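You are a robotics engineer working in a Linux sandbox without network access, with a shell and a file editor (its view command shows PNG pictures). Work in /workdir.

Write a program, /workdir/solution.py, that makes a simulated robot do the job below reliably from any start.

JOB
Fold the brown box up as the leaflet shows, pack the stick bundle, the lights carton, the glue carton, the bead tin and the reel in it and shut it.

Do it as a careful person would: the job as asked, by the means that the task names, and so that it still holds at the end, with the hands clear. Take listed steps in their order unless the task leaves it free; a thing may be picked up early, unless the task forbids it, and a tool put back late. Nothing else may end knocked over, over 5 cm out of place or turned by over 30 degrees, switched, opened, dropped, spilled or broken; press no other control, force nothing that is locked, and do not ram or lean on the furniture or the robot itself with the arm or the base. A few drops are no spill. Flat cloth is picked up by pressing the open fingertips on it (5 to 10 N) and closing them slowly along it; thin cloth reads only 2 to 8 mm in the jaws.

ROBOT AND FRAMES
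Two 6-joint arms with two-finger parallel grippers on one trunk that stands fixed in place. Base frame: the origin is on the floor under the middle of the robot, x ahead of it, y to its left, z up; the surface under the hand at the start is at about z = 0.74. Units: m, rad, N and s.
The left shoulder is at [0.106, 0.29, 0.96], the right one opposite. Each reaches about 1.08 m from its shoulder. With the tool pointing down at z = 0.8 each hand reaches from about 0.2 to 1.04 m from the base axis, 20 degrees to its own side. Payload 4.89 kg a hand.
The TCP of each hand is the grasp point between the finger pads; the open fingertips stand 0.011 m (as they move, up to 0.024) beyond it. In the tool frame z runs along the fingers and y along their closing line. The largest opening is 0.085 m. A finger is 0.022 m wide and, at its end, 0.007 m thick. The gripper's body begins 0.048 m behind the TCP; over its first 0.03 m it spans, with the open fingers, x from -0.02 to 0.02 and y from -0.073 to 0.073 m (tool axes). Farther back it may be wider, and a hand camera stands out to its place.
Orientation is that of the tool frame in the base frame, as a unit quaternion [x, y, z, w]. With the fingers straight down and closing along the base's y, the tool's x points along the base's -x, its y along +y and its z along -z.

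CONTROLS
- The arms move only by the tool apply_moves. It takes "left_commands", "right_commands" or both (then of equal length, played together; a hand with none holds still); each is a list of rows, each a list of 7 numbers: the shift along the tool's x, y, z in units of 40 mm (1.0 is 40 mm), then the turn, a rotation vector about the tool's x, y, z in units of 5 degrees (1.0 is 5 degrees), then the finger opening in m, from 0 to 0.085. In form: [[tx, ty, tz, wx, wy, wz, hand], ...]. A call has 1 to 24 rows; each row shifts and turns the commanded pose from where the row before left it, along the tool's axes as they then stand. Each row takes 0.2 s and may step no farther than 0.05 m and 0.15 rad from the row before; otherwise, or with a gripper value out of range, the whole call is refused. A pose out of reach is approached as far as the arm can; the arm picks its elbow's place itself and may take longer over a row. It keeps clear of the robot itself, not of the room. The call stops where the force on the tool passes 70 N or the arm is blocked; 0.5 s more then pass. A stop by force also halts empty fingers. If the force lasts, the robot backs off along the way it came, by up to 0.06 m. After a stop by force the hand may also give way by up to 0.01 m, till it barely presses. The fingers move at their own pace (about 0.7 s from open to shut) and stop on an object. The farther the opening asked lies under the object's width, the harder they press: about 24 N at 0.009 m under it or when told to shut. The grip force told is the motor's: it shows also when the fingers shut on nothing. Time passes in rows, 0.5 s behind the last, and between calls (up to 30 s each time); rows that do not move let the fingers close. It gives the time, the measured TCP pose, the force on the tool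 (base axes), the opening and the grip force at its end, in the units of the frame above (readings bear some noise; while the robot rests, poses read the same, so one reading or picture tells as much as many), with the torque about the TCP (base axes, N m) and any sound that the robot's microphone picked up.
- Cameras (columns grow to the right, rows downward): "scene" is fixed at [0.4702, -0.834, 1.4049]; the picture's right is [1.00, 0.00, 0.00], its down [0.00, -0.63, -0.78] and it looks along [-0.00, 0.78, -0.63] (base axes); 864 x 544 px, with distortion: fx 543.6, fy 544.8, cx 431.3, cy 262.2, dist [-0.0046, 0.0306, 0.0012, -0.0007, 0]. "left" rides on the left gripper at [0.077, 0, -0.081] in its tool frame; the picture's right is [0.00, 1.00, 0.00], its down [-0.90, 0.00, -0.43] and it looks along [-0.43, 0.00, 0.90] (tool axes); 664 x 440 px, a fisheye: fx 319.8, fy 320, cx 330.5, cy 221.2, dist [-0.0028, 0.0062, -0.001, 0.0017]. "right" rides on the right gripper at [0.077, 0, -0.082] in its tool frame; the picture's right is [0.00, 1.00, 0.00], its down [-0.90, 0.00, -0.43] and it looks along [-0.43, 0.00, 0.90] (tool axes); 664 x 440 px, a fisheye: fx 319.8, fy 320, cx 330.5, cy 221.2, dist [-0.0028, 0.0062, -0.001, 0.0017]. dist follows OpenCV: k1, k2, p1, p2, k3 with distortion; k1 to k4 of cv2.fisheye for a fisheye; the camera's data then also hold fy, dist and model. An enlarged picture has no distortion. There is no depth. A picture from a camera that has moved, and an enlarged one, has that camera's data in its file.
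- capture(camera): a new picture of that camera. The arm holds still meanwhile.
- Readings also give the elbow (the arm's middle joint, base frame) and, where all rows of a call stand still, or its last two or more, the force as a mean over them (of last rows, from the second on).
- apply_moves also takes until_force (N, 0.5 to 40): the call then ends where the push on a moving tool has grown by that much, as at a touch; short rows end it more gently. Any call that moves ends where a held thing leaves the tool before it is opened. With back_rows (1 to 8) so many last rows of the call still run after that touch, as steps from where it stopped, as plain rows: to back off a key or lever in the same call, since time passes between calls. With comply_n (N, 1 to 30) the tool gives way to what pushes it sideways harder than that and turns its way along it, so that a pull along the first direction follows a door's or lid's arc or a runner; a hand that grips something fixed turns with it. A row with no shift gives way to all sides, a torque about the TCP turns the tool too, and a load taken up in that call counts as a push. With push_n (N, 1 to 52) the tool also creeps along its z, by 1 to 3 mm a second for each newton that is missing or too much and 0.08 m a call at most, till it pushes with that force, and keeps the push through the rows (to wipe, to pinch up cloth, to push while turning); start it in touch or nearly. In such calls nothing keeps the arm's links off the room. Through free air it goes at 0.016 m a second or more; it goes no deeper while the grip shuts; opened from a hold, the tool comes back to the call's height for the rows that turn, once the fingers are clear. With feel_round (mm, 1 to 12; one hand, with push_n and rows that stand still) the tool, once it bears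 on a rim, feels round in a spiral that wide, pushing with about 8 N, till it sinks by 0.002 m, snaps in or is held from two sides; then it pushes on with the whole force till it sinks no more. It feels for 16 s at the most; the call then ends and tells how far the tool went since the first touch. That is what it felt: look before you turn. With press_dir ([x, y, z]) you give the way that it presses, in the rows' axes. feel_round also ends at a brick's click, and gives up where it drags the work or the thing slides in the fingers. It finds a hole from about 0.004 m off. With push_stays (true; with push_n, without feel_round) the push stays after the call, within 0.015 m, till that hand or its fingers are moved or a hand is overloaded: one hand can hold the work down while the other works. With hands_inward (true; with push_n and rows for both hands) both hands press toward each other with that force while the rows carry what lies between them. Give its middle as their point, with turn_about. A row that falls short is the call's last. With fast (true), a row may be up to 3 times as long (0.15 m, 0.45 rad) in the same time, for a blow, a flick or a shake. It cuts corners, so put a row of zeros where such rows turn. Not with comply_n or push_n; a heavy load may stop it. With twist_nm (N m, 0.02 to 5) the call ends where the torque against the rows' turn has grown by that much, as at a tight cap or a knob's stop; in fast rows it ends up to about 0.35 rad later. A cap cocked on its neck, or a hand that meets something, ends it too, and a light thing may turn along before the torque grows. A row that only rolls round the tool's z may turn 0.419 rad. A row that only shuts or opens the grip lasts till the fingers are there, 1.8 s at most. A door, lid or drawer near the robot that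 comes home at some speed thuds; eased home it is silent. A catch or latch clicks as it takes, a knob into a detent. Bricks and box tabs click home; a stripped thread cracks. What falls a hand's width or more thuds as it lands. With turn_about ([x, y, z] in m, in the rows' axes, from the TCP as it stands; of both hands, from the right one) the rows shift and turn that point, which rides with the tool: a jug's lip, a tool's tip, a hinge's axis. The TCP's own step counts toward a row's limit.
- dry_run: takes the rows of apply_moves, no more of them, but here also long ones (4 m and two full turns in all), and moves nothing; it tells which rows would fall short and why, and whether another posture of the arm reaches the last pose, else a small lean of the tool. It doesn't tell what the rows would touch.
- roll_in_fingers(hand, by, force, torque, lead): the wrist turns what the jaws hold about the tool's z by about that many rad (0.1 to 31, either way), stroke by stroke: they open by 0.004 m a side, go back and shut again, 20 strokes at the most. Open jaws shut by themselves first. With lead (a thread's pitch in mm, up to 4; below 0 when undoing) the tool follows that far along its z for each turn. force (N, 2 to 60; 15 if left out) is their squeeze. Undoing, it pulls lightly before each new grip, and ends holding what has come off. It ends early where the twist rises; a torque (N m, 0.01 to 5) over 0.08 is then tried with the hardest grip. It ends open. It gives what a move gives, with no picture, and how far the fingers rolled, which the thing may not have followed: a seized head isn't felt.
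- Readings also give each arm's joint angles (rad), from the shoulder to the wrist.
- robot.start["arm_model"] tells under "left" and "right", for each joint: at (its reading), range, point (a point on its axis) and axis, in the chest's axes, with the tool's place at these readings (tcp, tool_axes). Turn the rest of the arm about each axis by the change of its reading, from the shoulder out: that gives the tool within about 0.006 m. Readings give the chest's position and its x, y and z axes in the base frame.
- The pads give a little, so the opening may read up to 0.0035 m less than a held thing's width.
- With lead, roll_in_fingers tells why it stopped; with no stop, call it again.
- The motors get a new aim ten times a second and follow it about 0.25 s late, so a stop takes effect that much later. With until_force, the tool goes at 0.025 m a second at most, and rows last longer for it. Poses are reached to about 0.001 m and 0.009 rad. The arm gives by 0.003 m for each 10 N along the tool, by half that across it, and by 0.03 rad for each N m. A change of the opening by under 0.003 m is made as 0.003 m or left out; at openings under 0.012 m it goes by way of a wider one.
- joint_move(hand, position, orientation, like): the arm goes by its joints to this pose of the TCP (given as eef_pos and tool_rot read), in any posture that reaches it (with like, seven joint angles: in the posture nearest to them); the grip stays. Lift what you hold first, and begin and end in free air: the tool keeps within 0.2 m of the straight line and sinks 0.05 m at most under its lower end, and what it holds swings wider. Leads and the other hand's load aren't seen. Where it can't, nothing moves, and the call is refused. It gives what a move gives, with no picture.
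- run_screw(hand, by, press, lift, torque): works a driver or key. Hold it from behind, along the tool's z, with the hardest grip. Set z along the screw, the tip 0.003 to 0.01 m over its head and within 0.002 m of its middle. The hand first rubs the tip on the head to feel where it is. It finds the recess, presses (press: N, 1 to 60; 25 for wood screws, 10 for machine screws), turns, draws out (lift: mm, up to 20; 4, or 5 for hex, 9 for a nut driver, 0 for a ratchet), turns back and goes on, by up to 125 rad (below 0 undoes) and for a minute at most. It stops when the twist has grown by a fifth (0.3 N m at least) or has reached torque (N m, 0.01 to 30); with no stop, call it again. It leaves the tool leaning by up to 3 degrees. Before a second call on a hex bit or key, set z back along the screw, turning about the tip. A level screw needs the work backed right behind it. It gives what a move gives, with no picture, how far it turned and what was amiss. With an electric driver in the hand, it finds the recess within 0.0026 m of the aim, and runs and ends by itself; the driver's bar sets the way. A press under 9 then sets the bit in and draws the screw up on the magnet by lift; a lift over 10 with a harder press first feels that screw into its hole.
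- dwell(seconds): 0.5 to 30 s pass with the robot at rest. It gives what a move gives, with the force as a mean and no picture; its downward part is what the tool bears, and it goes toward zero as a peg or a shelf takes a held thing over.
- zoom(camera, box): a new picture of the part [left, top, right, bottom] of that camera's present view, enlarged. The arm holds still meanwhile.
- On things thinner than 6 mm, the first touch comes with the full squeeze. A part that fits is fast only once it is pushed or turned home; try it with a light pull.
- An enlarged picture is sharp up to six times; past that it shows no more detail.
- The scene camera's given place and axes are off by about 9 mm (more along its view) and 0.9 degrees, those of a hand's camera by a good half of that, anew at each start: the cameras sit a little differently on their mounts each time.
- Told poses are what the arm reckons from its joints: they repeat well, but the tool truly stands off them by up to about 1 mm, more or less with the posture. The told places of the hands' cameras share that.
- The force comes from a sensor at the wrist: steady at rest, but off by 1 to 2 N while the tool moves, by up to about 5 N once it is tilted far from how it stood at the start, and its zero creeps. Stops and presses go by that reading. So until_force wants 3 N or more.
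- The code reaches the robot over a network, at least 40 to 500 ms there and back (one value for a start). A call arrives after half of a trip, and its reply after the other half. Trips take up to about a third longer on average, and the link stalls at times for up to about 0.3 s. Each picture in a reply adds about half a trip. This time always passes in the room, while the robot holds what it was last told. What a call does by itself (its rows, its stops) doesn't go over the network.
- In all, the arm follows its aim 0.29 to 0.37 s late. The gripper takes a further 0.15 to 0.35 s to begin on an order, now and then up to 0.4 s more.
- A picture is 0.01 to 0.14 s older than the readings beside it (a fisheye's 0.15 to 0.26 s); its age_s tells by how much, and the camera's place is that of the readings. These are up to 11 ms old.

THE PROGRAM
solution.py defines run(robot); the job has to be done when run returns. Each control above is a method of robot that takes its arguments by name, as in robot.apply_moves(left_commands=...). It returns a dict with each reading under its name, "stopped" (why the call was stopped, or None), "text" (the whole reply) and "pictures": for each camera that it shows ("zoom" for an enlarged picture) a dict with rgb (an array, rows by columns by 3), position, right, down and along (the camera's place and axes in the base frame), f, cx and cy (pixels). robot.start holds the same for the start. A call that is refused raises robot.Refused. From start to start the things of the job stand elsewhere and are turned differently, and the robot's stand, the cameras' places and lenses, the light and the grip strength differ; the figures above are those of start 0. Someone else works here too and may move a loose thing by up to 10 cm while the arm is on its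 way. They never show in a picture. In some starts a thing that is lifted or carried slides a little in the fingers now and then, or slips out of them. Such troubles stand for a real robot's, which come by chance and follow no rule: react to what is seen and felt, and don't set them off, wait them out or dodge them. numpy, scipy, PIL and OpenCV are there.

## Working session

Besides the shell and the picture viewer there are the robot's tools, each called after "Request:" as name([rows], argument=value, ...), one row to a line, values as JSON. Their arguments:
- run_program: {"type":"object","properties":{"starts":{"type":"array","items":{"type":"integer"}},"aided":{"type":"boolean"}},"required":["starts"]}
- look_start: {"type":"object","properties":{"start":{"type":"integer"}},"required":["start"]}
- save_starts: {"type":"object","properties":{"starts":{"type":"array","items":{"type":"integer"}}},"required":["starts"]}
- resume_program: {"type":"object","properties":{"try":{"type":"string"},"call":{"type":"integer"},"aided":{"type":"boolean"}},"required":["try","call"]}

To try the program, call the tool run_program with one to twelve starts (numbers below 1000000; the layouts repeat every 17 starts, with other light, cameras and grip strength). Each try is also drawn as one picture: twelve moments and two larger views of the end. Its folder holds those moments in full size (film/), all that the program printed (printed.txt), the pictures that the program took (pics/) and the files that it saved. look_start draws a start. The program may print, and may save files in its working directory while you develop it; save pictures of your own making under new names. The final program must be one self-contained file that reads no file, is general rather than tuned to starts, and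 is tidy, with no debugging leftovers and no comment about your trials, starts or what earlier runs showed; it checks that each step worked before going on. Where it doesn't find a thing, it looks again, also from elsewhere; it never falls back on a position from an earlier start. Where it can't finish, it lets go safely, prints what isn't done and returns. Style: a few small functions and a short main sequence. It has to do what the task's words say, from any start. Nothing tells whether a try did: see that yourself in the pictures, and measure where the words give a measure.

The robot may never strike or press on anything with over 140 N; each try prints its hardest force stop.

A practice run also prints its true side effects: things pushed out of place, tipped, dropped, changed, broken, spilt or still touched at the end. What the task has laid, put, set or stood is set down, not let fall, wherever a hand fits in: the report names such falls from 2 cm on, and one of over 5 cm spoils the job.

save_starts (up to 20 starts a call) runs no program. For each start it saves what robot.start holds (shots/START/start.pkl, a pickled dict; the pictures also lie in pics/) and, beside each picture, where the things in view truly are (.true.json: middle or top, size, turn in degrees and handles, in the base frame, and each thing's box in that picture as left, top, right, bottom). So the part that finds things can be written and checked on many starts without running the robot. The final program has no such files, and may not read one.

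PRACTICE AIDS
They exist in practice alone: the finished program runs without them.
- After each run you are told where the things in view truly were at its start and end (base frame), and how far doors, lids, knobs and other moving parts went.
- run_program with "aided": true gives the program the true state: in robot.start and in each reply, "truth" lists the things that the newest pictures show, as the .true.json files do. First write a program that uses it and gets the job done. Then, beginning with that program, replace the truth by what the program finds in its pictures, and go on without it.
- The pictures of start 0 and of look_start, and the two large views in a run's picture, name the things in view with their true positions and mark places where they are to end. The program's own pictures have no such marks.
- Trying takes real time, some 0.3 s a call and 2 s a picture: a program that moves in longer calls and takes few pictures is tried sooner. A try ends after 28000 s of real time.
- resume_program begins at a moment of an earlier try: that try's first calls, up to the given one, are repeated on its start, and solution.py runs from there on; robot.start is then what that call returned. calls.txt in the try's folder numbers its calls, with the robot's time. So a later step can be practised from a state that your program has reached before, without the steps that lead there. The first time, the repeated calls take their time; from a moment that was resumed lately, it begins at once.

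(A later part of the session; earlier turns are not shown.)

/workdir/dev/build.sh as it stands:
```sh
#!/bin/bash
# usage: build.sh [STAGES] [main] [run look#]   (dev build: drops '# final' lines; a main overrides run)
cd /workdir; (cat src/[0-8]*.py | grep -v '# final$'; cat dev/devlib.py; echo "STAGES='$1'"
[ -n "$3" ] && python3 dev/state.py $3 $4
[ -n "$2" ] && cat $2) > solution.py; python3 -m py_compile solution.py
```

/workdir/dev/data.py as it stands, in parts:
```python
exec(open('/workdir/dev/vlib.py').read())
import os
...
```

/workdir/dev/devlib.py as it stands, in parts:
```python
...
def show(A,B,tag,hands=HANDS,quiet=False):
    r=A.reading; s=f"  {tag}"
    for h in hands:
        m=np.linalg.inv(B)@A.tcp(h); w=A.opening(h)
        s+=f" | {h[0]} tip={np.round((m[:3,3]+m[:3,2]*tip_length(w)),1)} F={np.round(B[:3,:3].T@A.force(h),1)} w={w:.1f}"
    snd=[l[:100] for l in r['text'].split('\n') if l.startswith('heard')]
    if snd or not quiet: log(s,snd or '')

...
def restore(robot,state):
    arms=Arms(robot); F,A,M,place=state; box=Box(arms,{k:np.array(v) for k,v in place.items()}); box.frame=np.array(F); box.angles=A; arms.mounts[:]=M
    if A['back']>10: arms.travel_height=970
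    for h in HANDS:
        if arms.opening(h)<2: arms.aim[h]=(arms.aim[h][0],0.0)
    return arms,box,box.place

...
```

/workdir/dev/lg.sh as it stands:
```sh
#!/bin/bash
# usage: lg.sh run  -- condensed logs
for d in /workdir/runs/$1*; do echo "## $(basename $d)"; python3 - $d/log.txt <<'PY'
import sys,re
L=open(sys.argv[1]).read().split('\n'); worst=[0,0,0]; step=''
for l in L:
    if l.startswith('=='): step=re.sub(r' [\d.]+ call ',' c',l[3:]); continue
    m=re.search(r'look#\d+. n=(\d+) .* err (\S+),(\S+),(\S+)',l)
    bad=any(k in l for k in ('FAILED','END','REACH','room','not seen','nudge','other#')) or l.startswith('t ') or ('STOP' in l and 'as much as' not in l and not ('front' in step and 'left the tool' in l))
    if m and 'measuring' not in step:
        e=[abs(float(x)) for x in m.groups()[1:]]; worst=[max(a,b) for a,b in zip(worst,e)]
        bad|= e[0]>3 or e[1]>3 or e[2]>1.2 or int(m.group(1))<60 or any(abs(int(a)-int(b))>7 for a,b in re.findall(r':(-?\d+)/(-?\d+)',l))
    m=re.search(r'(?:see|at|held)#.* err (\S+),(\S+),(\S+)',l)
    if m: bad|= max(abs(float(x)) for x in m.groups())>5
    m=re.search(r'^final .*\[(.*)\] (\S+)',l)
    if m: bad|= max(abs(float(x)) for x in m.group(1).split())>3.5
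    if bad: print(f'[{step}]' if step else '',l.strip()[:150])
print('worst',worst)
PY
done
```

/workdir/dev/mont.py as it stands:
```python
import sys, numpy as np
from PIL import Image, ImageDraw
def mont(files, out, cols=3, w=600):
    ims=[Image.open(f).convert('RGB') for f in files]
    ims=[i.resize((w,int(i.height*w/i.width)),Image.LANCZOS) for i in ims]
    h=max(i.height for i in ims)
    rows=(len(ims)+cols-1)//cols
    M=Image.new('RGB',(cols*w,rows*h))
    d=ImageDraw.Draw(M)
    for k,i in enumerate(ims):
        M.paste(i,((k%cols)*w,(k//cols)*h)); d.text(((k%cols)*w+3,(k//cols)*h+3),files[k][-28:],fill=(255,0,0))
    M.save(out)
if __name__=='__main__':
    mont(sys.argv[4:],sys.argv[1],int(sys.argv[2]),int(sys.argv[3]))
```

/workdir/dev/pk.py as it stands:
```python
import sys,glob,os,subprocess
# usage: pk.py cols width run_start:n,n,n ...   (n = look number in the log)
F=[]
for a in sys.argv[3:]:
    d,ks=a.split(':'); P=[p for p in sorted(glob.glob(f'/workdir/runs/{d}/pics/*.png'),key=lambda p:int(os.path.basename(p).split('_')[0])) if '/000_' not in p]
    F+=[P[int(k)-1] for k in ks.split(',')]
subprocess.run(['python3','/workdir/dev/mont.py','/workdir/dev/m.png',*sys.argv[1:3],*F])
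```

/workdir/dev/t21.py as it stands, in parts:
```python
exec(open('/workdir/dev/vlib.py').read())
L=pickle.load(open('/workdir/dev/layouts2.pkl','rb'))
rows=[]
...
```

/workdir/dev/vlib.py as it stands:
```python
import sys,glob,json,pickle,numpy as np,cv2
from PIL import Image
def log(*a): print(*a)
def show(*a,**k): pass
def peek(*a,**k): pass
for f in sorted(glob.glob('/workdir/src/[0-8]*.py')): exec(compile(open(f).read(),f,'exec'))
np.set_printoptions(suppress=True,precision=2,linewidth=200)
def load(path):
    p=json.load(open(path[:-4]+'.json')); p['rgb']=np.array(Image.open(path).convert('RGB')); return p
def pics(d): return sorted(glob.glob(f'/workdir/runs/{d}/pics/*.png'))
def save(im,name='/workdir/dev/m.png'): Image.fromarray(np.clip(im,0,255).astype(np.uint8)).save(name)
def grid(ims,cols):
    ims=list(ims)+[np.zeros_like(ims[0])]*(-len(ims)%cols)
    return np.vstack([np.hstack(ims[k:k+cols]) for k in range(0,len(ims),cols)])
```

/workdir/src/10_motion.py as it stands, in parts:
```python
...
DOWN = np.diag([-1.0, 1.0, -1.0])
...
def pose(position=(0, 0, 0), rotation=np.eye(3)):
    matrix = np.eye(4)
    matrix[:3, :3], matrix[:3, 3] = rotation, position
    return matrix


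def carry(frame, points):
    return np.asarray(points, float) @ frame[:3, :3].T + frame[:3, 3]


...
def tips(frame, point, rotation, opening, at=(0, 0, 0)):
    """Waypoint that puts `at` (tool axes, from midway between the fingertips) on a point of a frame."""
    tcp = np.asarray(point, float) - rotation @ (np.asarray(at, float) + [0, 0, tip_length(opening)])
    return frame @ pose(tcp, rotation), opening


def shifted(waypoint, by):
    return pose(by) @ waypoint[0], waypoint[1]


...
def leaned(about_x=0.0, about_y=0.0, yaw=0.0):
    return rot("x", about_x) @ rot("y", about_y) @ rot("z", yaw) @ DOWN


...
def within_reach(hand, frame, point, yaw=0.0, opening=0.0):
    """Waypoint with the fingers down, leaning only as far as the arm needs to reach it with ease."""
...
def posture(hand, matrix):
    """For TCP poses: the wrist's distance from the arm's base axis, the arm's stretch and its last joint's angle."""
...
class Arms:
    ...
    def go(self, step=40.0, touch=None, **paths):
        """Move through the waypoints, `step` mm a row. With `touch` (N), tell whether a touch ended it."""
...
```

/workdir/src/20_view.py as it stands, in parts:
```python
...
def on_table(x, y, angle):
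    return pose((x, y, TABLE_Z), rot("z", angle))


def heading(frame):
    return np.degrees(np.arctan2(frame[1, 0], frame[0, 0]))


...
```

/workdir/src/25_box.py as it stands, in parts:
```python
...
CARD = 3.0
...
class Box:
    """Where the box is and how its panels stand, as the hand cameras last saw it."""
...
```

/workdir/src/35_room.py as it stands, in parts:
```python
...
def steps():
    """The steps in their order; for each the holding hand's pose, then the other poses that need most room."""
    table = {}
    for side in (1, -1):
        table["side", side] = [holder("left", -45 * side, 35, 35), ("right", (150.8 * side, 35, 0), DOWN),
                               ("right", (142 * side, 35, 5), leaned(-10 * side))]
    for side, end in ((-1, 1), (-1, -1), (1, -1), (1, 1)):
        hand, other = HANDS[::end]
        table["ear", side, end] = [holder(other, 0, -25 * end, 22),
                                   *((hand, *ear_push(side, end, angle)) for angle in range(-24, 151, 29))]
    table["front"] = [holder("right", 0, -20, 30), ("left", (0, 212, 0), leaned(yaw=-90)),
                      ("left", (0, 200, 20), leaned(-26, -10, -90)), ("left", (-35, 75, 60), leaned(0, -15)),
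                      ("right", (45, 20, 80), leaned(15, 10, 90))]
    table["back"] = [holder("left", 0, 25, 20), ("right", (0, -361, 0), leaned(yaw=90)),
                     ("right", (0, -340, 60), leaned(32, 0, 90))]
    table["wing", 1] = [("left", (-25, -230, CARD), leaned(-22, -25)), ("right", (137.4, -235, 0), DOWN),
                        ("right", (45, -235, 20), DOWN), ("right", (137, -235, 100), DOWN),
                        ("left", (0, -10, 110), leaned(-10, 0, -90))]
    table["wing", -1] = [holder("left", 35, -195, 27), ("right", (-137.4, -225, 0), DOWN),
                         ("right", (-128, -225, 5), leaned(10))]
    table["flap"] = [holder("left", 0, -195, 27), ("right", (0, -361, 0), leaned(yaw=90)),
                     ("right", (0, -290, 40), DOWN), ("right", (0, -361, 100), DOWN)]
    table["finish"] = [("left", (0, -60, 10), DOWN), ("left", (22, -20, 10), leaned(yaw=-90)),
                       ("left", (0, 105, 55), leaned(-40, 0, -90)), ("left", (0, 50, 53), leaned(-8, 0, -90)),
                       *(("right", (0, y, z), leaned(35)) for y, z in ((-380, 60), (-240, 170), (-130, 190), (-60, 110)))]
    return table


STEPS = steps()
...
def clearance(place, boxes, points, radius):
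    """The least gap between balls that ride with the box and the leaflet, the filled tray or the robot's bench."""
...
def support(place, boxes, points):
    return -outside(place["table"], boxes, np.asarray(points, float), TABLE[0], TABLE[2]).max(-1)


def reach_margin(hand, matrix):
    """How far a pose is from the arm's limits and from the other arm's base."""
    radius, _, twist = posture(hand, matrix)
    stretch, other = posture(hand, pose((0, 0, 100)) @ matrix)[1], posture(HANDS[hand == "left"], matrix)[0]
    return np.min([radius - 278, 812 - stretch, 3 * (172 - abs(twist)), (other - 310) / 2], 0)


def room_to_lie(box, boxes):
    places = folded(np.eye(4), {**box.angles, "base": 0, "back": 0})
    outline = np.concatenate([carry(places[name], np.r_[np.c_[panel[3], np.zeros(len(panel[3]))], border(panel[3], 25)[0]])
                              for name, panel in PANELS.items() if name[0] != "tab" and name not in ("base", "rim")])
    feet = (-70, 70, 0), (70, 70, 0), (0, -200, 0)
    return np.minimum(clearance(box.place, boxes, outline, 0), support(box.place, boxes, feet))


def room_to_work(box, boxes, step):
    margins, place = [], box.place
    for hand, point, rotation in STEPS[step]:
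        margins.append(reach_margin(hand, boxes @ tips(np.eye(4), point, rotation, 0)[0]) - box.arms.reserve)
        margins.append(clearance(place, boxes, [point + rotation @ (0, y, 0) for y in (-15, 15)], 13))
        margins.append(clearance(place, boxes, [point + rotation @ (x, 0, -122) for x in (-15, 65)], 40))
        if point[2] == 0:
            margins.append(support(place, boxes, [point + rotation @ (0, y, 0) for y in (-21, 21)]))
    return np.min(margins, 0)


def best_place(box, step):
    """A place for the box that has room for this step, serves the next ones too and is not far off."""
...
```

```bash
cd /workdir; dev/lg.sh 052 | cut -c1-190
```

```text
## 052_start1
[folding ('ear', -1, -1) c116] room ('ear', -1, -1) -77 -> [472. -93.] -15 34
[folding ('ear', -1, -1) c116] STOP stopped in row 12 (right hand): the force on the tool passed its limit at 70 N (the readings are from after the stop); the commanded pose is now 
[folding ('ear', -1, -1) c116] FAILED a move was stopped: stopped in row 12 (right hand): the force on the tool passed its limit at 70 N (the readings are from after the stop); the 
[folding ('ear', -1, -1) c122] room ('ear', -1, -1) -23 -> [473. -82.] -15 31
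[folding back c271] room back 49 -> [478. -94.] -15 49
[folding ('wing', -1) c327] room ('wing', -1) -33 -> [525. -76.] -15 15
[shutting the lid c538] t 1546.0
worst [1.1, 2.3, 0.3]
## 052_start104
[folding ('ear', -1, -1) c116] room ('ear', -1, -1) -15 -> [ 535. -178.] -16 44
[folding ('ear', -1, -1) c116] STOP stopped in row 8 (right hand): the force on the tool passed its limit at 70 N (the readings are from after the stop); the commanded pose is now t
[folding ('ear', -1, -1) c116] FAILED a move was stopped: stopped in row 8 (right hand): the force on the tool passed its limit at 70 N (the readings are from after the stop); the c
[folding back c244] room back 81 -> [ 550. -194.] -16 44
[folding ('wing', -1) c314] room ('wing', -1) 2 -> [ 550. -188.] -16 14
[shutting the lid c500] t 1474.5
worst [2.2, 2.9, 0.6]
## 052_start11
[measuring the box c10] room ('side', 1) -37 -> [ 765. -179.] 29 19
[folding ('side', -1) c85] room ('side', -1) -20 -> [ 787. -145.] 28 20
[folding ('ear', 1, -1) c163] room ('ear', 1, -1) -40 -> [ 735. -198.] 29 22
[folding back c267] room back -54 -> [693. -81.] 28 14
[folding ('wing', 1) c305] room ('wing', 1) -8 -> [ 645. -113.] 28 14
[folding ('wing', 1) c305] look#39r n=21 538,-70,47.1 err -34.1,80.2,18.4 w+:114/-1 back:0/-14 base:51/30
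[folding ('wing', 1) c305] look#40r n=30 563,-108,47.1 err -30.5,35.0,18.4 w+:108/-1 back:0/-14 base:41/30
[folding ('wing', 1) c305] look#41r n=31 599,-143,36.9 err -16.3,-12.3,8.2 w+:39/-1 back:0/-14
[folding ('wing', 1) c305] FAILED the box could not be made out
[folding ('wing', 1) c378] room ('wing', 1) 4 -> [ 649. -101.] 30 13
[folding ('wing', 1) c378] look#45r n=31 634,-94,32.5 err 6.8,13.7,7.2 back:0/-22 base:9/33
[folding ('wing', 1) c378] look#46r n=43 616,-133,43.6 err -25.8,-15.0,18.6 back:0/-24 base:36/34
[folding ('wing', 1) c378] look#47r n=45 616,-114,34.9 err -16.5,2.7,10.1 back:0/-25 base:27/34
[folding ('wing', 1) c378] FAILED the box was moved
[folding ('wing', 1) c426] look#50r n=23 534,4,57.8 err -37.1,143.0,32.9 back:0/-29 base:40/36
[folding ('wing', 1) c426] look#51r n=43 610,-136,45.3 err -27.0,-17.4,20.8 back:0/-33 base:36/38
[folding ('wing', 1) c426] look#52r n=42 624,-101,30.1 err 0.9,9.2,5.8 back:0/-34 base:-12/38
[folding ('wing', 1) c426] FAILED the box could not be made out
[folding ('wing', 1) c462] look#55r n=27 595,-111,41.8 err -21.8,10.7,15.5 back:0/-35 base:29/39
[folding ('wing', 1) c462] look#56r n=40 602,-141,47.5 err -28.8,-19.0,21.2 back:0/-35 base:36/39
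[folding ('wing', 1) c462] look#57r n=51 617,-103,31.4 err 1.4,9.0,5.2 back:0/-35 base:-18/39
[folding ('wing', 1) c462] look#58r n=38 610,-85,31.1 err -0.9,36.2,0.2 inner:90/87
[folding ('wing', 1) c462] FAILED the box was moved
[folding ('wing', 1) c501] look#61r n=33 586,-150,53.3 err -36.7,-19.0,24.0 back:0/-37 base:40/41
[folding ('wing', 1) c501] look#62r n=31 670,-75,22.0 err 73.2,5.2,-7.3 back:0/-37 base:6/41
[folding ('wing', 1) c501] look#63r n=35 603,-146,39.4 err -19.4,-24.6,10.2 back:0/-37 base:20/41
[folding ('wing', 1) c501] FAILED the box could not be made out
[folding ('wing', 1) c501] END folding ('wing', 1), and all that follows (the box could not be made out)
[folding ('wing', 1) c501] t 1368.1
worst [73.2, 143.0, 32.9]
## 052_start3
[folding ('side', -1) c73] room ('side', -1) -28 -> [ 427. -103.] 30 14
[folding back c238] room back 6 -> [ 444. -158.] 31 27
[folding ('wing', 1) c275] room ('wing', 1) -4 -> [ 447. -163.] 31 18
[packing the stick bundle c384] look#48r n=232 447,-158,31.6 err 0.1,3.1,-0.0
[shutting the lid c495] t 1434.1
worst [1.1, 3.1, 0.3]
## 052_start6
[folding ('side', -1) c73] room ('side', -1) -97 -> [ 488. -295.] -5 23
[folding ('side', -1) c73] STOP stopped in row 11 (right hand): the force on the tool passed its limit at 70 N (the readings are from after the stop); the commanded pose is now 
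[folding ('side', -1) c73] FAILED a move was stopped: stopped in row 11 (right hand): the force on the tool passed its limit at 70 N (the readings are from after the stop); the 
[folding ('side', -1) c79] room ('side', -1) -60 -> [ 491. -295.] -5 24
[folding ('side', -1) c79] STOP stopped in row 15 (right hand): the force on the tool passed its limit at 70 N (the readings are from after the stop); the commanded pose is now 
[folding ('side', -1) c79] FAILED a move was stopped: stopped in row 15 (right hand): the force on the tool passed its limit at 70 N (the readings are from after the stop); the 
[folding ('side', -1) c95] room ('side', -1) 5 -> [ 487. -286.] -8 15
[folding ('ear', -1, -1) c161] room ('ear', -1, -1) -8 -> [ 489. -306.] 2 20
[folding ('ear', 1, 1) c214] room ('ear', 1, 1) -19 -> [ 448. -312.] -5 22
[folding back c294] room back 53 -> [ 462. -316.] -5 53
[folding ('wing', 1) c319] room ('wing', 1) -28 -> [ 513. -202.] -5 3
[folding ('wing', -1) c387] room ('wing', -1) 1 -> [ 514. -177.] -10 4
[folding ('wing', -1) c387] look#42r n=165 511,-199,-9.4 err 0.7,-0.9,-0.2 base:37/27
[making room c451] room finish 5 -> [ 502. -196.] -9 15
[packing the stick bundle c465] FAILED the stick bundle was no longer where it had been seen
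[packing the stick bundle c476] nudge [  4.2 -23.6   0. ] 7.6
[shutting the lid c602] t 1557.2
worst [2.6, 1.7, 0.6]
## 052_start7
[measuring the box c10] room ('side', 1) -11 -> [ 392. -187.] -3 15
[folding ('side', 1) c75] room ('side', 1) 5 -> [ 392. -188.] -3 15
[folding ('ear', -1, -1) c156] room ('ear', -1, -1) -63 -> [ 423. -121.] 12 16
[folding ('ear', 1, 1) c235] room ('ear', 1, 1) 5 -> [ 416. -117.] 10 15
[folding back c316] room back 28 -> [ 426. -120.] 10 28
[folding ('wing', 1) c340] room ('wing', 1) -10 -> [386.  -7.] 10 10
[folding ('wing', -1) c407] room ('wing', -1) -3 -> [406.  -8.] 10 16
[packing the stick bundle c496] look#57r n=238 403,-5,9.3 err -1.1,3.4,0.0
[packing the lights carton c518] look#63r n=230 403,-5,9.3 err -1.1,3.1,0.2 inner:90/87
[shutting the lid c607] t 1545.2
worst [1.8, 3.4, 0.4]
## 052_start8
[measuring the box c10] room ('side', 1) 2 -> [ 460. -106.] -5 18
[folding ('side', -1) c85] look#18r n=284 432,-108,-6.4 err -3.2,0.2,0.3 s-:86/84
[folding ('ear', -1, -1) c130] room ('ear', -1, -1) 1 -> [ 475. -103.] -7 27
[folding back c252] room back 81 -> [ 504. -102.] -6 40
[folding ('wing', 1) c289] look#34r n=180 486,-106,-5.9 err -3.8,0.3,0.7 base:29/25
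[folding ('wing', 1) c289] look#35r n=178 486,-107,-5.9 err -4.5,0.3,0.7 w+:92/94 base:30/25
[folding ('wing', -1) c320] room ('wing', -1) -1 -> [ 509. -107.] -7 18
[folding ('wing', -1) c320] look#38r n=157 501,-111,-7.3 err -1.3,-0.4,-0.2 base:36/28
[folding ('wing', -1) c320] look#39r n=179 500,-112,-6.7 err -1.9,-0.7,0.0 w-:95/94 base:37/28
[shutting the lid c510] t 1528.9
worst [4.5, 2.4, 0.7]
## 052_start9
[folding ('ear', 1, 1) c156] room ('ear', 1, 1) -9 -> [ 569. -212.] -21 16
[folding back c252] room back 75 -> [ 572. -220.] -21 75
[folding ('wing', -1) c309] look#37r n=185 572,-225,-20.1 err 0.5,-3.0,-0.0 w-:9/0 base:30/34
[folding ('wing', -1) c309] look#38r n=224 573,-223,-20.1 err 0.7,-1.2,-0.1 rim:90/93 w-:9/0 back:37/36
[folding ('wing', -1) c309] FAILED ('wing', -1) stands at only 9 degrees
[folding ('wing', -1) c340] look#40r n=194 572,-225,-20.0 err 0.2,-2.4,-0.0 w-:9/0
[shutting the lid c527] t 1344.9
worst [0.9, 3.0, 0.4]
```

```bash
cd /workdir && sed -n '/== folding back/,/== folding (.wing., 1) [0-9.]* call 378/p' runs/052_start11/log.txt | cut -c1-220; grep -A3 "call 116" runs/052_start1/log.txt | cut -c1-400;  sed -n '116,124p' runs/052_start1/calls.txt; sed -n '/wing., -1.*call 309/,/call 340/p' runs/052_start9/log.txt | cut -c1-200
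```

```text
== folding back 708.2 call 267
room back -54 -> [693. -81.] 28 14
  look#32r n=159 702,-94,28.2 err -1.0,-0.5,0.2 inner:90/86
  held | l tip=[ 0.3 25.4  6.2] F=[-2.8  4.  21. ] w=0.0 
  look#33r n=149 703,-94,28.2 err -0.8,-0.7,0.3 inner:90/86
  down | r tip=[-275.1    0.6   -0.2] F=[0.4 1.5 4. ] w=30.0 
  edge | r tip=[-269.     1.     0.2] F=[-9.5 -0.5  2.8] w=30.0 
  edge | r tip=[-268.8    1.2    0.1] F=[-12.   -1.    2.2] w=29.5 
  lifted | r tip=[-264.4   -1.    12.3] F=[-4.9 -0.9  0.9] w=30.0 
  look#34r n=166 703,-94,27.9 err -0.9,-0.5,-0.1 inner:90/87
== folding ('wing', 1) 819.0 call 305
room ('wing', 1) -8 -> [ 645. -113.] 28 14
  look#35r n=152 665,-109,29.6 err -0.7,-0.5,-0.1 inner:90/87
  look#36r n=152 648,-111,30.0 err -1.0,-0.3,-0.1 inner:90/87
  look#37r n=198 666,-95,28.2 err -0.7,0.1,-0.3 inner:90/87
  held | l tip=[ -24.9 -231.2    6.9] F=[ 0.4  7.8 24. ] w=0.0 
  look#38r n=122 665,-97,28.9 err -1.8,0.1,0.4 
  down | r tip=[-62.1   1.4   0.1] F=[0.5 0.7 2.4] w=30.0 
  edge | r tip=[-56.    0.9   0.2] F=[-11.6   1.5   2. ] w=30.0 
  lifted | r tip=[-53.   -2.7  16.7] F=[-12.4  -0.9   0.7] w=30.0 
  top | r tip=[ 9.6  0.2 20.5] F=[-26.2   0.4   7.5] w=30.7 
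  look#39r n=21 538,-70,47.1 err -34.1,80.2,18.4 w+:114/-1 back:0/-14 base:51/30
  look#40r n=30 563,-108,47.1 err -30.5,35.0,18.4 w+:108/-1 back:0/-14 base:41/30
  look#41r n=31 599,-143,36.9 err -16.3,-12.3,8.2 w+:39/-1 back:0/-14
  look#42r n=137 616,-120,29.8 err -0.8,0.0,-0.0 back:18/17 inner:90/87
FAILED the box could not be made out
== folding ('wing', 1) 1008.0 call 378
== folding ('ear', -1, -1) 315.6 call 116
room ('ear', -1, -1) -77 -> [472. -93.] -15 34
STOP stopped in row 12 (right hand): the force on the tool passed its limit at 70 N (the readings are from after the stop); the commanded pose is now the m
FAILED a move was stopped: stopped in row 12 (right hand): the force on the tool passed its limit at 70 N (the readings are from after the stop); the commanded pose is now the measured one
116 315.6 s apply_moves
117 322.5 s apply_moves
118 325.1 s apply_moves
119 329.9 s apply_moves
120 333.2 s apply_moves
121 334.8 s apply_moves
122 338.1 s apply_moves
123 340.7 s apply_moves
124 343.3 s apply_moves
== folding ('wing', -1) 796.0 call 309
  held | l tip=[  35.  -194.7    7.3] F=[-7.7  3.  27. ] w=0.0 
  look#36r n=166 572,-224,-20.6 err 0.2,-2.4,-0.3 base:30/34
  down | r tip=[-61.1   0.8  -0.2] F=[0.8 1.5 3.2] w=30.0 
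  edge | r tip=[-56.3   0.8  -0. ] F=[-11.3  -0.6   5.7] w=30.0 
  lifted | r tip=[-49.3  -2.1  15.3] F=[ 0.3  0.7 -0.4] w=30.0 
  top | r tip=[19.2 -0.  14.1] F=[-0.1  0.6 -0.2] w=30.0 
  look#37r n=185 572,-225,-20.1 err 0.5,-3.0,-0.0 w-:9/0 base:30/34
  look#38r n=224 573,-223,-20.1 err 0.7,-1.2,-0.1 rim:90/93 w-:9/0 back:37/36
FAILED ('wing', -1) stands at only 9 degrees
== folding ('wing', -1) 880.3 call 340
```

```bash
cd /workdir && python3 dev/pk.py 3 500 052_start11:35,36,37,38,39,42
```

```text
(no output)
```

View /workdir/dev/m.png

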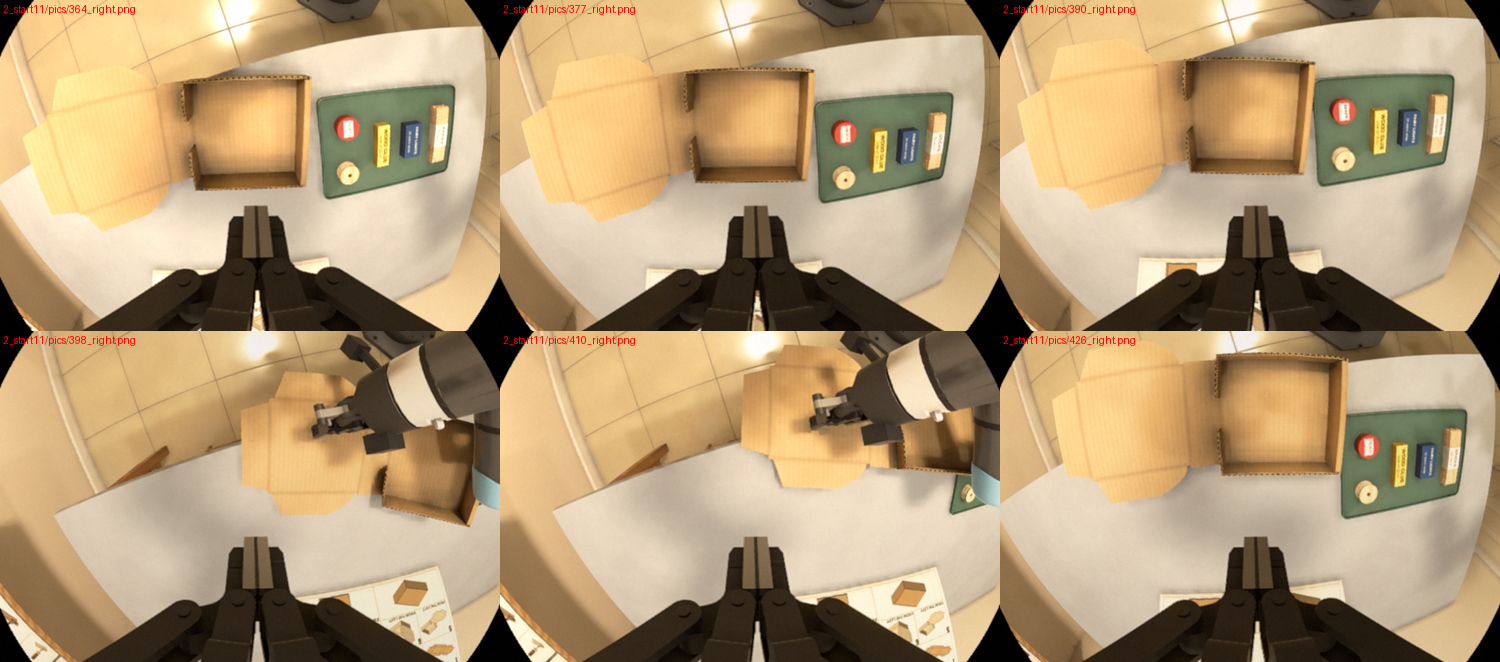

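```bash
cd /workdir && python3 - <<'EOF'
exec(open('/workdir/dev/vlib.py').read())
L=pickle.load(open('/workdir/dev/layouts2.pkl','rb'))
for k in range(17):
    l=L[k]; print(k,'edge',carry(l['table'],[(-400,-655,0),(-400,655,0)])[:,:2].round().ravel(),round(heading(l['table'])),'box',l['box'][:2,3].round(),round(heading(l['box'])),'tray',l['tray'][:2,3].round(),'leaf',l['leaf'][:2,3].round(),round(heading(l['leaf'])))
pl=pickle.load(open('runs/052_start11/place.pkl','rb')); print({k:(v[:2,3].round(),round(heading(v),1)) for k,v in pl.items()})
F=pickle.load(open('runs/052_start11/look38.pkl','rb'))[2]
for p in ((-25,-235,0),(0,-200,0),(-70,70,0),(-70,-70,0),(75,-235,0),(0,-300,0)): print(p,support(pl,F,[p]))
import re,collections
S=collections.defaultdict(list)
for f in glob.glob('runs/04[23]*/log.txt')+glob.glob('runs/052*/log.txt'):
    for l in open(f):
        if l.startswith('=='): st=re.sub(r'[\d.]+ call.*|folding','',l[3:]).strip()
        m=re.match(r'\s+(lifted|top) \| . tip=\[(.*?)\] F=\[(.*?)\]',l)
        if m: S[st,m.group(1)].append(round(float(m.group(3).split()[0])))
for k in sorted(S): print(k,sorted(S[k]))
EOF
```

```text
0 edge [ 293. -725.  293.  585.] 0 box [ 450. -122.] -22 tray [572. 279.] leaf [ 693. -133.] 13
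1 edge [ 223. -825.  223.  485.] 0 box [ 409. -209.] -15 tray [429. 256.] leaf [ 623. -189.] -4
2 edge [ 282. -870.  282.  440.] 0 box [ 473. -197.] -14 tray [531. 177.] leaf [ 682. -237.] -6
3 edge [ 260. -767.  260.  543.] 0 box [388. -61.] 30 tray [446. 268.] leaf [660. -20.] -3
4 edge [ 297. -757.  297.  553.] 0 box [ 443. -126.] 30 tray [549. 298.] leaf [ 705. -167.] 19
5 edge [ 294. -923.  294.  387.] 0 box [ 424. -332.] 8 tray [460. 128.] leaf [ 694. -161.] -13
6 edge [ 191. -925.  203.  384.] 0 box [ 327. -293.] -6 tray [423.  85.] leaf [ 610. -151.] -3
7 edge [ 182. -790.  182.  520.] 0 box [ 426. -205.] -3 tray [477. 279.] leaf [ 582. -176.] 11
8 edge [ 256. -768.  256.  542.] 0 box [418. -98.] -3 tray [418. 214.] leaf [ 656. -102.] 14
9 edge [ 340. -879.  352.  430.] 0 box [ 541. -275.] -22 tray [534. 199.] leaf [ 754. -194.] 3
10 edge [ 292. -771.  292.  539.] 0 box [ 461. -133.] 0 tray [492. 276.] leaf [ 684. -167.] -13
11 edge [1138. -723.  212.  203.] 45 box [ 834. -210.] 28 tray [554. 142.] leaf [966.  13.] 35
12 edge [ 255. -920.  255.  390.] 0 box [ 390. -276.] 20 tray [414. 135.] leaf [ 655. -164.] -4
13 edge [ 235. -770.  235.  540.] 0 box [ 447. -117.] -26 tray [431. 265.] leaf [635. -27.] 5
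14 edge [ 359. -879.  359.  431.] 0 box [ 477. -279.] 2 tray [490. 158.] leaf [ 759. -186.] -12
15 edge [ 354. -869.  354.  441.] 0 box [ 566. -280.] 8 tray [645. 192.] leaf [ 754. -263.] 6
16 edge [ 211. -783.  211.  527.] 0 box [402. -66.] -20 tray [587. 268.] leaf [ 611. -147.] 8
{'table': (array([958.,  23.]), np.float64(44.5)), 'leaflet': (array([966.,  13.]), np.float64(35.5)), 'tray': (array([549., 145.]), np.float64(38.0)), 'box': (array([ 834., -210.]), np.float64(28.0))}
(-25, -235, 0) 20.250018927042504
(0, -200, 0) 53.758829996310055
(-70, 70, 0) 59.12726042583836
(-70, -70, 0) 21.39075444951544
(75, -235, 0) 116.54875722778968
(0, -300, 0) 26.804182870365082
("('side', -1)", 'lifted') [-8, -6, -6, -6, -6, -6, -6, -5, -5, -5, -5, -4, -4, -4, -3]
("('side', -1)", 'top') [-9, -8, -8, -7, -7, -7, -7, -6, -6, -6, -6, -6, -6, -5, -5]
("('side', 1)", 'lifted') [-10, -9, -8, -8, -8, -8, -7, -7, -7, -7, -7, -6, -6, -6, -5]
("('side', 1)", 'top') [-10, -8, -8, -7, -7, -6, -6, -6, -6, -6, -6, -6, -6, -5, -5]
("('wing', -1)", 'lifted') [-9, -8, -8, -7, -7, -7, -7, -6, -6, -5, -5, -5, 0]
("('wing', -1)", 'top') [-4, -3, -3, -3, -3, -2, -2, -1, -1, -1, -1, 0, 0]
("('wing', 1)", 'lifted') [-12, -9, -9, -8, -7, -7, -7, -7, -7, -6, -6, -6, -5, -5]
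("('wing', 1)", 'top') [-26, -4, -3, -2, -2, -2, -2, -1, -1, -1, -1, -1, -1, 0]
('back', 'lifted') [-5, -4, -4, -4, -4, -3, -2, -2, -1, -1, 0, 0, 0, 0]
('flap', 'lifted') [-7, -7, -7, -7, -6, -6, -6, -4, -4, -4, -4, -4]
('flap', 'top') [-4, -4, -4, -4, -4, -3, -3, -3, -3, -3, -3, -2]
('front', 'lifted') [-4, -3, -3, -3, -2, -2, -2, -2, -2, -2, -1, -1, -1, 0, 0]
```

```bash
cd /workdir && cat dev/t9.py; grep -B1 -A12 "def run" dev/x9.py | head -5
```

```text
exec(open('/workdir/dev/vlib.py').read())
import time
L=pickle.load(open('dev/layouts2.pkl','rb'))
def after(st):
    if st=='front': return {'front':90,'rim':90,'inner':90}
    return {st:{'side':82,'ear':86,'wing':92,'back':35,'flap':56}.get(st if isinstance(st,str) else st[0],0)}
nm=lambda st: st if isinstance(st,str) else st[0]+''.join('+' if k>0 else '-' for k in st[1:])
for s in map(int,sys.argv[1:]) if sys.argv[1:] else range(17):
    l=L[s]; l['leaflet']=l['leaf']; F=l['box']; A={}; out=f'{s:2d} ({F[0,3]:.0f},{F[1,3]:.0f},{heading(F):.0f})'; t=time.time()
    for st in STEPS:
        m=min(room_to_lie(l,F,A),room_to_work(l,F,st))
        if m<6 or st=='back':
            G=best_place(l,F,A,st); m=min(room_to_lie(l,G,A),room_to_work(l,G,st))
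            if not np.allclose(F,G) or m<6: out+=f' {nm(st)}>({G[0,3]:.0f},{G[1,3]:.0f},{heading(G):.0f})m{m:.0f}'
            F=G
        A.update(after(st))
    print(out,f'{time.time()-t:.0f}s',flush=True)
    return out
def run(robot):
    arms=Arms(robot); rng=np.random.default_rng(int(robot.start['pictures']['scene']['rgb'].sum())); res=[]
    arms.travel(**{h:(pose((430,280*SIDES[h],1100),DOWN),0.) for h in HANDS})
    for n in range(int(STAGES)):
```

```bash
cd /workdir && cat > dev/t9.py <<'EOF'
exec(open('/workdir/dev/vlib.py').read())
import time,types
from multiprocessing import Pool
L=pickle.load(open('dev/layouts2.pkl','rb'))
def after(st):
    if st=='front': return {'front':90,'rim':90,'inner':90}
    return {st:{'side':82,'ear':86,'wing':92,'back':35,'flap':56}.get(st if isinstance(st,str) else st[0],0)}
nm=lambda st: st if isinstance(st,str) else st[0]+''.join('+' if k>0 else '-' for k in st[1:])
def plan(s):
    l=L[s]; l['leaflet']=l['leaf']; box=Box(types.SimpleNamespace(reserve=0),l); F=box.frame; out=f'{s:2d} ({F[0,3]:.0f},{F[1,3]:.0f},{heading(F):.0f})'
    for st in STEPS:
        room=lambda G: min(room_to_lie(box,G),room_to_work(box,G,st))
        if room(box.frame)<6 or st=='back':
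            G=best_place(box,st); m=room(G)
            if not np.allclose(box.frame,G) or m<6: out+=f' {nm(st)}>({G[0,3]:.0f},{G[1,3]:.0f},{heading(G):.0f})m{m:.0f}'
            box.frame=G
        box.angles.update(after(st))
    return out
if __name__=='__main__':
    with Pool(4) as p: print('\n'.join(p.map(plan,list(map(int,sys.argv[1:])) or range(17))))
EOF
python3 - <<'EOF'
p='/workdir/src/35_room.py'; s=open(p).read()
s=s.replace('''    margins, place = [], box.place
    for hand''','''    place, held = box.place, np.array(STEPS[step][0][1])
    margins = [support(place, boxes, [held + (x, 0, 0) for x in (-45, 45)])]
    for hand''')
open(p,'w').write(s)
EOF
nproc; time OMP_NUM_THREADS=1 python3 dev/t9.py
```

```text
2
 0 (450,-122,-22) ear-->(491,-127,-22)m22 back>(541,-83,-22)m19
 1 (409,-209,-15) ear-->(465,-79,-15)m23 wing->(514,-51,-15)m17
 2 (473,-197,-14) ear-->(529,-180,-14)m35 wing->(548,-185,-14)m21
 3 (388,-61,30) side->(435,-160,30)m16
 4 (443,-126,30) side->(470,-133,30)m15
 5 (424,-332,8) side->(478,-283,8)m20 front>(458,-286,8)m17 wing+>(513,-248,8)m14
 6 (327,-293,-6) side->(498,-291,-6)m15 ear++>(454,-326,-6)m14 back>(500,-271,-6)m18 wing+>(517,-202,-6)m3 wing->(509,-181,-6)m12
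 7 (426,-205,-3) side+>(397,-193,-3)m14 ear-->(430,-135,11)m16 wing+>(333,39,11)m14 wing->(430,-84,11)m16
 8 (418,-98,-3) side+>(467,-121,-3)m16 wing+>(497,-113,-3)m15
 9 (541,-275,-22) ear++>(563,-219,-22)m15 wing->(581,-227,-22)m15
10 (461,-133,-0) wing+>(481,-83,-0)m14
11 (834,-210,28) side+>(765,-168,28)m14 side->(787,-144,28)m15 ear+->(740,-204,28)m19 back>(700,-89,28)m13 wing+>(687,-85,28)m-0 wing->(747,-29,28)m3 flap>(700,-89,28)m16 finish>(656,-113,28)m17
12 (390,-276,20) side->(485,-273,20)m14 ear+->(459,-261,20)m18 wing+>(456,-252,20)m2
13 (447,-117,-26) ear-->(483,-134,-1)m40 wing+>(503,-134,-1)m14
14 (477,-279,2) side->(526,-257,2)m15
15 (566,-280,8) back>(531,-244,8)m84
16 (402,-66,-20) ear-->(446,-92,5)m17 wing+>(441,-43,5)m16
real	2m1.725s
user	3m23.160s
sys	0m22.523s
```

```bash
cd /workdir && cat > dev/t22.py <<'EOF'
exec(open('/workdir/dev/vlib.py').read())
import types
L=pickle.load(open('dev/layouts2.pkl','rb'))
s=int(sys.argv[1]); l=L[s]; l['leaflet']=l['leaf']; box=Box(types.SimpleNamespace(reserve=0),l)
box.angles.update({'front':90,'rim':90,'inner':90,('side',1):90,('side',-1):90,'back':35,**{('ear',a,b):88 for a in (1,-1) for b in (1,-1)}})
def parts(F,step):
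    held=np.array(STEPS[step][0][1]); d={'hold':support(l,F,[held+(x,0,0) for x in (-45,45)]),'lie':room_to_lie(box,F)}
    for k,(hand,point,rotation) in enumerate(STEPS[step]):
        d[f'reach{k}']=reach_margin(hand,F@tips(np.eye(4),point,rotation,0)[0])
        d[f'tip{k}']=clearance(l,F,[point+rotation@(0,y,0) for y in (-15,15)],13); d[f'cam{k}']=clearance(l,F,[point+rotation@(x,0,-122) for x in (-15,65)],40)
    return {k:round(float(v)) for k,v in sorted(d.items(),key=lambda kv:kv[1])[:4]}
for a in range(-20,31,10):
    h=heading(l['box'])+a
    B=np.array([on_table(x,y,h) for x in np.arange(-250,200,8)+l['box'][0,3] for y in np.arange(-150,300,8)+l['box'][1,3]]); lie=room_to_lie(box,B)
    for st in (('wing',1),('wing',-1)):
        m=np.minimum(lie,room_to_work(box,B,st)); F=B[m.argmax()]; print(round(h),st,F[:2,3].round(),round(m.max()),parts(F,st))
EOF
python3 dev/t22.py 11; python3 dev/t22.py 12
```

```text
8 ('wing', 1) [752. -56.] 6 {'hold': 6, 'reach3': 8, 'lie': 10, 'reach1': 33}
8 ('wing', -1) [808.  40.] 0 {'lie': 0, 'reach0': 2, 'cam0': 115, 'tip0': 144}
18 ('wing', 1) [720. -64.] 2 {'reach3': 2, 'lie': 3, 'hold': 5, 'reach1': 26}
18 ('wing', -1) [800.  80.] -3 {'lie': -3, 'reach0': 21, 'cam0': 83, 'tip0': 93}
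28 ('wing', 1) [688. -80.] 1 {'reach3': 1, 'hold': 4, 'lie': 6, 'reach0': 11}
28 ('wing', -1) [744. -32.] 3 {'lie': 3, 'reach0': 9, 'hold': 145, 'tip0': 168}
38 ('wing', 1) [656. -88.] 1 {'reach0': 1, 'reach3': 3, 'lie': 5, 'hold': 13}
38 ('wing', -1) [720. -48.] 13 {'lie': 13, 'reach0': 19, 'hold': 150, 'tip0': 163}
48 ('wing', 1) [ 616. -112.] -14 {'lie': -14, 'reach0': -12, 'hold': 7, 'reach3': 22}
48 ('wing', -1) [704. -80.] 16 {'reach0': 16, 'lie': 16, 'reach2': 138, 'hold': 150}
58 ('wing', 1) [ 624. -104.] -27 {'reach0': -27, 'lie': -26, 'reach3': -7, 'reach1': 17}
58 ('wing', -1) [ 680. -120.] 17 {'reach0': 17, 'lie': 18, 'reach2': 117, 'hold': 138}
0 ('wing', 1) [ 540. -242.] 17 {'reach0': 17, 'lie': 18, 'cam1': 60, 'cam3': 60}
0 ('wing', -1) [ 508. -242.] 31 {'reach0': 31, 'lie': 32, 'reach1': 36, 'reach2': 55}
10 ('wing', 1) [ 508. -250.] 11 {'reach0': 11, 'lie': 12, 'cam1': 38, 'cam3': 38}
10 ('wing', -1) [ 460. -258.] 37 {'reach1': 37, 'reach0': 41, 'lie': 43, 'reach2': 67}
20 ('wing', 1) [ 460. -250.] 2 {'cam1': 2, 'reach0': 4, 'lie': 13, 'tip1': 22}
20 ('wing', -1) [ 412. -282.] 45 {'reach1': 45, 'reach0': 45, 'lie': 51, 'reach2': 84}
30 ('wing', 1) [ 396. -146.] -6 {'tip1': -6, 'reach0': -6, 'lie': -4, 'cam1': 22}
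30 ('wing', -1) [ 396. -298.] 43 {'lie': 43, 'reach0': 44, 'reach1': 80, 'tip0': 88}
40 ('wing', 1) [ 372. -138.] -1 {'reach0': -1, 'tip1': -1, 'lie': 4, 'cam1': 31}
40 ('wing', -1) [ 388. -314.] 31 {'lie': 31, 'reach0': 41, 'tip0': 74, 'reach1': 120}
50 ('wing', 1) [ 356. -210.] 0 {'tip1': 0, 'lie': 1, 'reach0': 2, 'reach4': 23}
50 ('wing', -1) [ 380. -346.] 26 {'lie': 26, 'reach0': 26, 'tip0': 64, 'cam0': 137}
```

```bash
cd /workdir && python3 - <<'EOF'
p='/workdir/src/35_room.py'; s=open(p).read()
s=s.replace('''("right", (45, -235, 20), DOWN), ("right", (137, -235, 100), DOWN),
                        ("left", (0, -10, 110), leaned(-10, 0, -90))]''','''("right", (45, -235, 20), DOWN), ("left", (0, -10, 110), leaned(-10, 0, -90))]''')
s=s.replace('''("right", (0, -290, 40), DOWN), ("right", (0, -361, 100), DOWN)]''','''("right", (0, -290, 40), DOWN)]''')
s=s.replace("pose((0, 0, 100)) @ matrix","pose((0, 0, 70)) @ matrix")
open(p,'w').write(s)
EOF
python3 dev/t22.py 11 | grep "1)" | head -10; sed -n '/call 116/,/call 122/p' runs/052_start1/log.txt | cut -c1-100; python3 - <<'EOF'
exec(open('/workdir/dev/vlib.py').read())
for d,n,g in (('052_start1',19,(472,-93,-15)),('052_start104',19,(535,-178,-16)),('052_start6',15,(488,-295,-5))):
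    F=pickle.load(open(f'runs/{d}/look{n}.pkl','rb'))[2]; G=on_table(*g)
    for f in np.linspace(0,1,4):
        B=on_table(*(F[:2,3]*(1-f)+f*G[:2,3]),heading(F)); w=within_reach('right',B,(0,-235,3))
        print(d,w[0][:3,3].round(),w[0][:3,2].round(2),np.round(posture('right',w[0])))
EOF
```

```text
8 ('wing', 1) [768. -56.] 17 {'hold': 17, 'lie': 20, 'reach1': 22, 'reach0': 38}
8 ('wing', -1) [808.  40.] 0 {'lie': 0, 'reach0': 5, 'cam0': 115, 'tip0': 144}
18 ('wing', 1) [736. -64.] 13 {'lie': 13, 'reach1': 15, 'hold': 17, 'reach0': 22}
18 ('wing', -1) [768. -24.] -1 {'reach0': -1, 'lie': 2, 'hold': 137, 'cam0': 169}
28 ('wing', 1) [704. -72.] 9 {'reach0': 9, 'lie': 9, 'reach1': 13, 'hold': 21}
28 ('wing', -1) [752. -32.] 4 {'reach0': 4, 'lie': 8, 'hold': 151, 'tip0': 162}
38 ('wing', 1) [664. -80.] 3 {'lie': 3, 'reach0': 4, 'reach1': 22, 'hold': 24}
38 ('wing', -1) [728. -48.] 15 {'reach0': 15, 'lie': 18, 'hold': 156, 'tip0': 156}
48 ('wing', 1) [648. -88.] -13 {'lie': -13, 'reach0': -12, 'reach1': 14, 'hold': 47}
48 ('wing', -1) [704. -80.] 16 {'lie': 16, 'reach0': 18, 'reach2': 145, 'hold': 150}
== folding ('ear', -1, -1) 315.6 call 116
room ('ear', -1, -1) -77 -> [472. -93.] -15 34
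STOP stopped in row 12 (right hand): the force on the tool passed its limit at 70 N (the readings ar
FAILED a move was stopped: stopped in row 12 (right hand): the force on the tool passed its limit at
== folding ('ear', -1, -1) 338.1 call 122
052_start1 [ 353. -438.  767.] [-0.15  0.01 -0.99] [330. 211.  12.]
052_start1 [ 372. -399.  767.] [-0.07 -0.   -1.  ] [330. 209.   5.]
052_start1 [ 391. -359.  767.] [ 0.  0. -1.] [337. 215.  -2.]
052_start1 [ 412. -320.  767.] [ 0.  0. -1.] [366. 245.  -9.]
052_start104 [ 406. -416.  767.] [ 0.  0. -1.] [346. 224.   6.]
052_start104 [ 427. -412.  767.] [ 0.  0. -1.] [368. 247.   4.]
052_start104 [ 449. -408.  767.] [ 0.  0. -1.] [389. 270.   3.]
052_start104 [ 471. -404.  767.] [ 0.  0. -1.] [411. 293.   1.]
052_start6 [ 312. -527.  767.] [-0.21  0.09 -0.97] [329. 213.  41.]
052_start6 [ 361. -527.  767.] [-0.04  0.01 -1.  ] [330. 208.  38.]
052_start6 [ 413. -528.  767.] [ 0.  0. -1.] [369. 249.  33.]
052_start6 [ 467. -529.  767.] [ 0.  0. -1.] [421. 303.  28.]
```

```bash
cd /workdir && cat dev/state.py; grep "look#" runs/052_start1/log.txt | sed -n '1,12p' | cut -c1-60 | head -12; cat > dev/x1.py <<'EOF'
def run(robot):
    arms,box,place=restore(robot,STATE); goal=on_table(472,-93,heading(box.frame))
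    spots={"left": (0, 15, CARD), "right": (0, -235, CARD)}
    arms.go(step=5, **{h: shifted(within_reach(h, box.frame, spot), (0, 0, -3.2)) for h, spot in spots.items()})
    show(arms,np.eye(4),'start')
    start=box.frame
    for parts in ((0.2,0.415),(0.63,),(0.74,),(0.845,),(0.95,),(1.06,)):
        frames=[on_table(*(start[:2,3]+p*(goal-start)[:2,3]),heading(start)) for p in parts]
        try: arms.go(step=10, **{h: [shifted(within_reach(h, f, spot), (0, 0, -3.2)) for f in frames] for h, spot in spots.items()})
        except Failed as e: log(arms.reading['text']); break
        show(arms,np.eye(4),str(parts)); log(np.round(arms.reading['right_joint angles'],2).tolist())
EOF
dev/build.sh "" dev/x1.py 052_start1 19
```

```text
import sys,pickle,glob,os,numpy as np
d=glob.glob(f'/workdir/runs/{sys.argv[1]}*')[0]
_,_,F,A,M=pickle.load(open(f'{d}/look{sys.argv[2]}.pkl','rb'))
if isinstance(M,dict): M=np.array([M['left'],M['right']])
P=pickle.load(open(d+'/place.pkl','rb')) if os.path.exists(d+'/place.pkl') else {}
print('STATE=',(F.tolist(),{k:float(v) for k,v in A.items()},M.tolist(),{k:v.tolist() for k,v in P.items()}))
  look#5r n=268 403,-207,-15.2 err -4.4,1.7,-0.3 
  look#13r n=172 407,-209,-15.0 err -0.2,1.0,-0.1 
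  look#14r n=237 408,-209,-15.0 err -0.0,1.5,-0.0 
  look#15r n=225 408,-210,-15.2 err 0.0,1.0,-0.2 s+:85/84
  look#16r n=218 408,-210,-15.2 err 0.1,1.1,-0.2 
  look#17r n=205 410,-211,-15.0 err -0.3,0.7,-0.1 s-:84/84
  look#18l n=173 410,-210,-14.9 err -0.1,0.7,0.1 
  look#19l n=185 410,-211,-14.8 err -0.3,0.8,-0.1 e-+:85/86
  look#20r n=230 443,-156,-15.0 err -0.2,0.5,-0.2 
  look#21r n=241 465,-115,-15.3 err -0.2,0.8,-0.1 
  look#22r n=237 473,-92,-15.0 err -0.2,0.7,0.1 
  look#23r n=201 473,-92,-15.0 err -0.1,0.9,-0.2 
```

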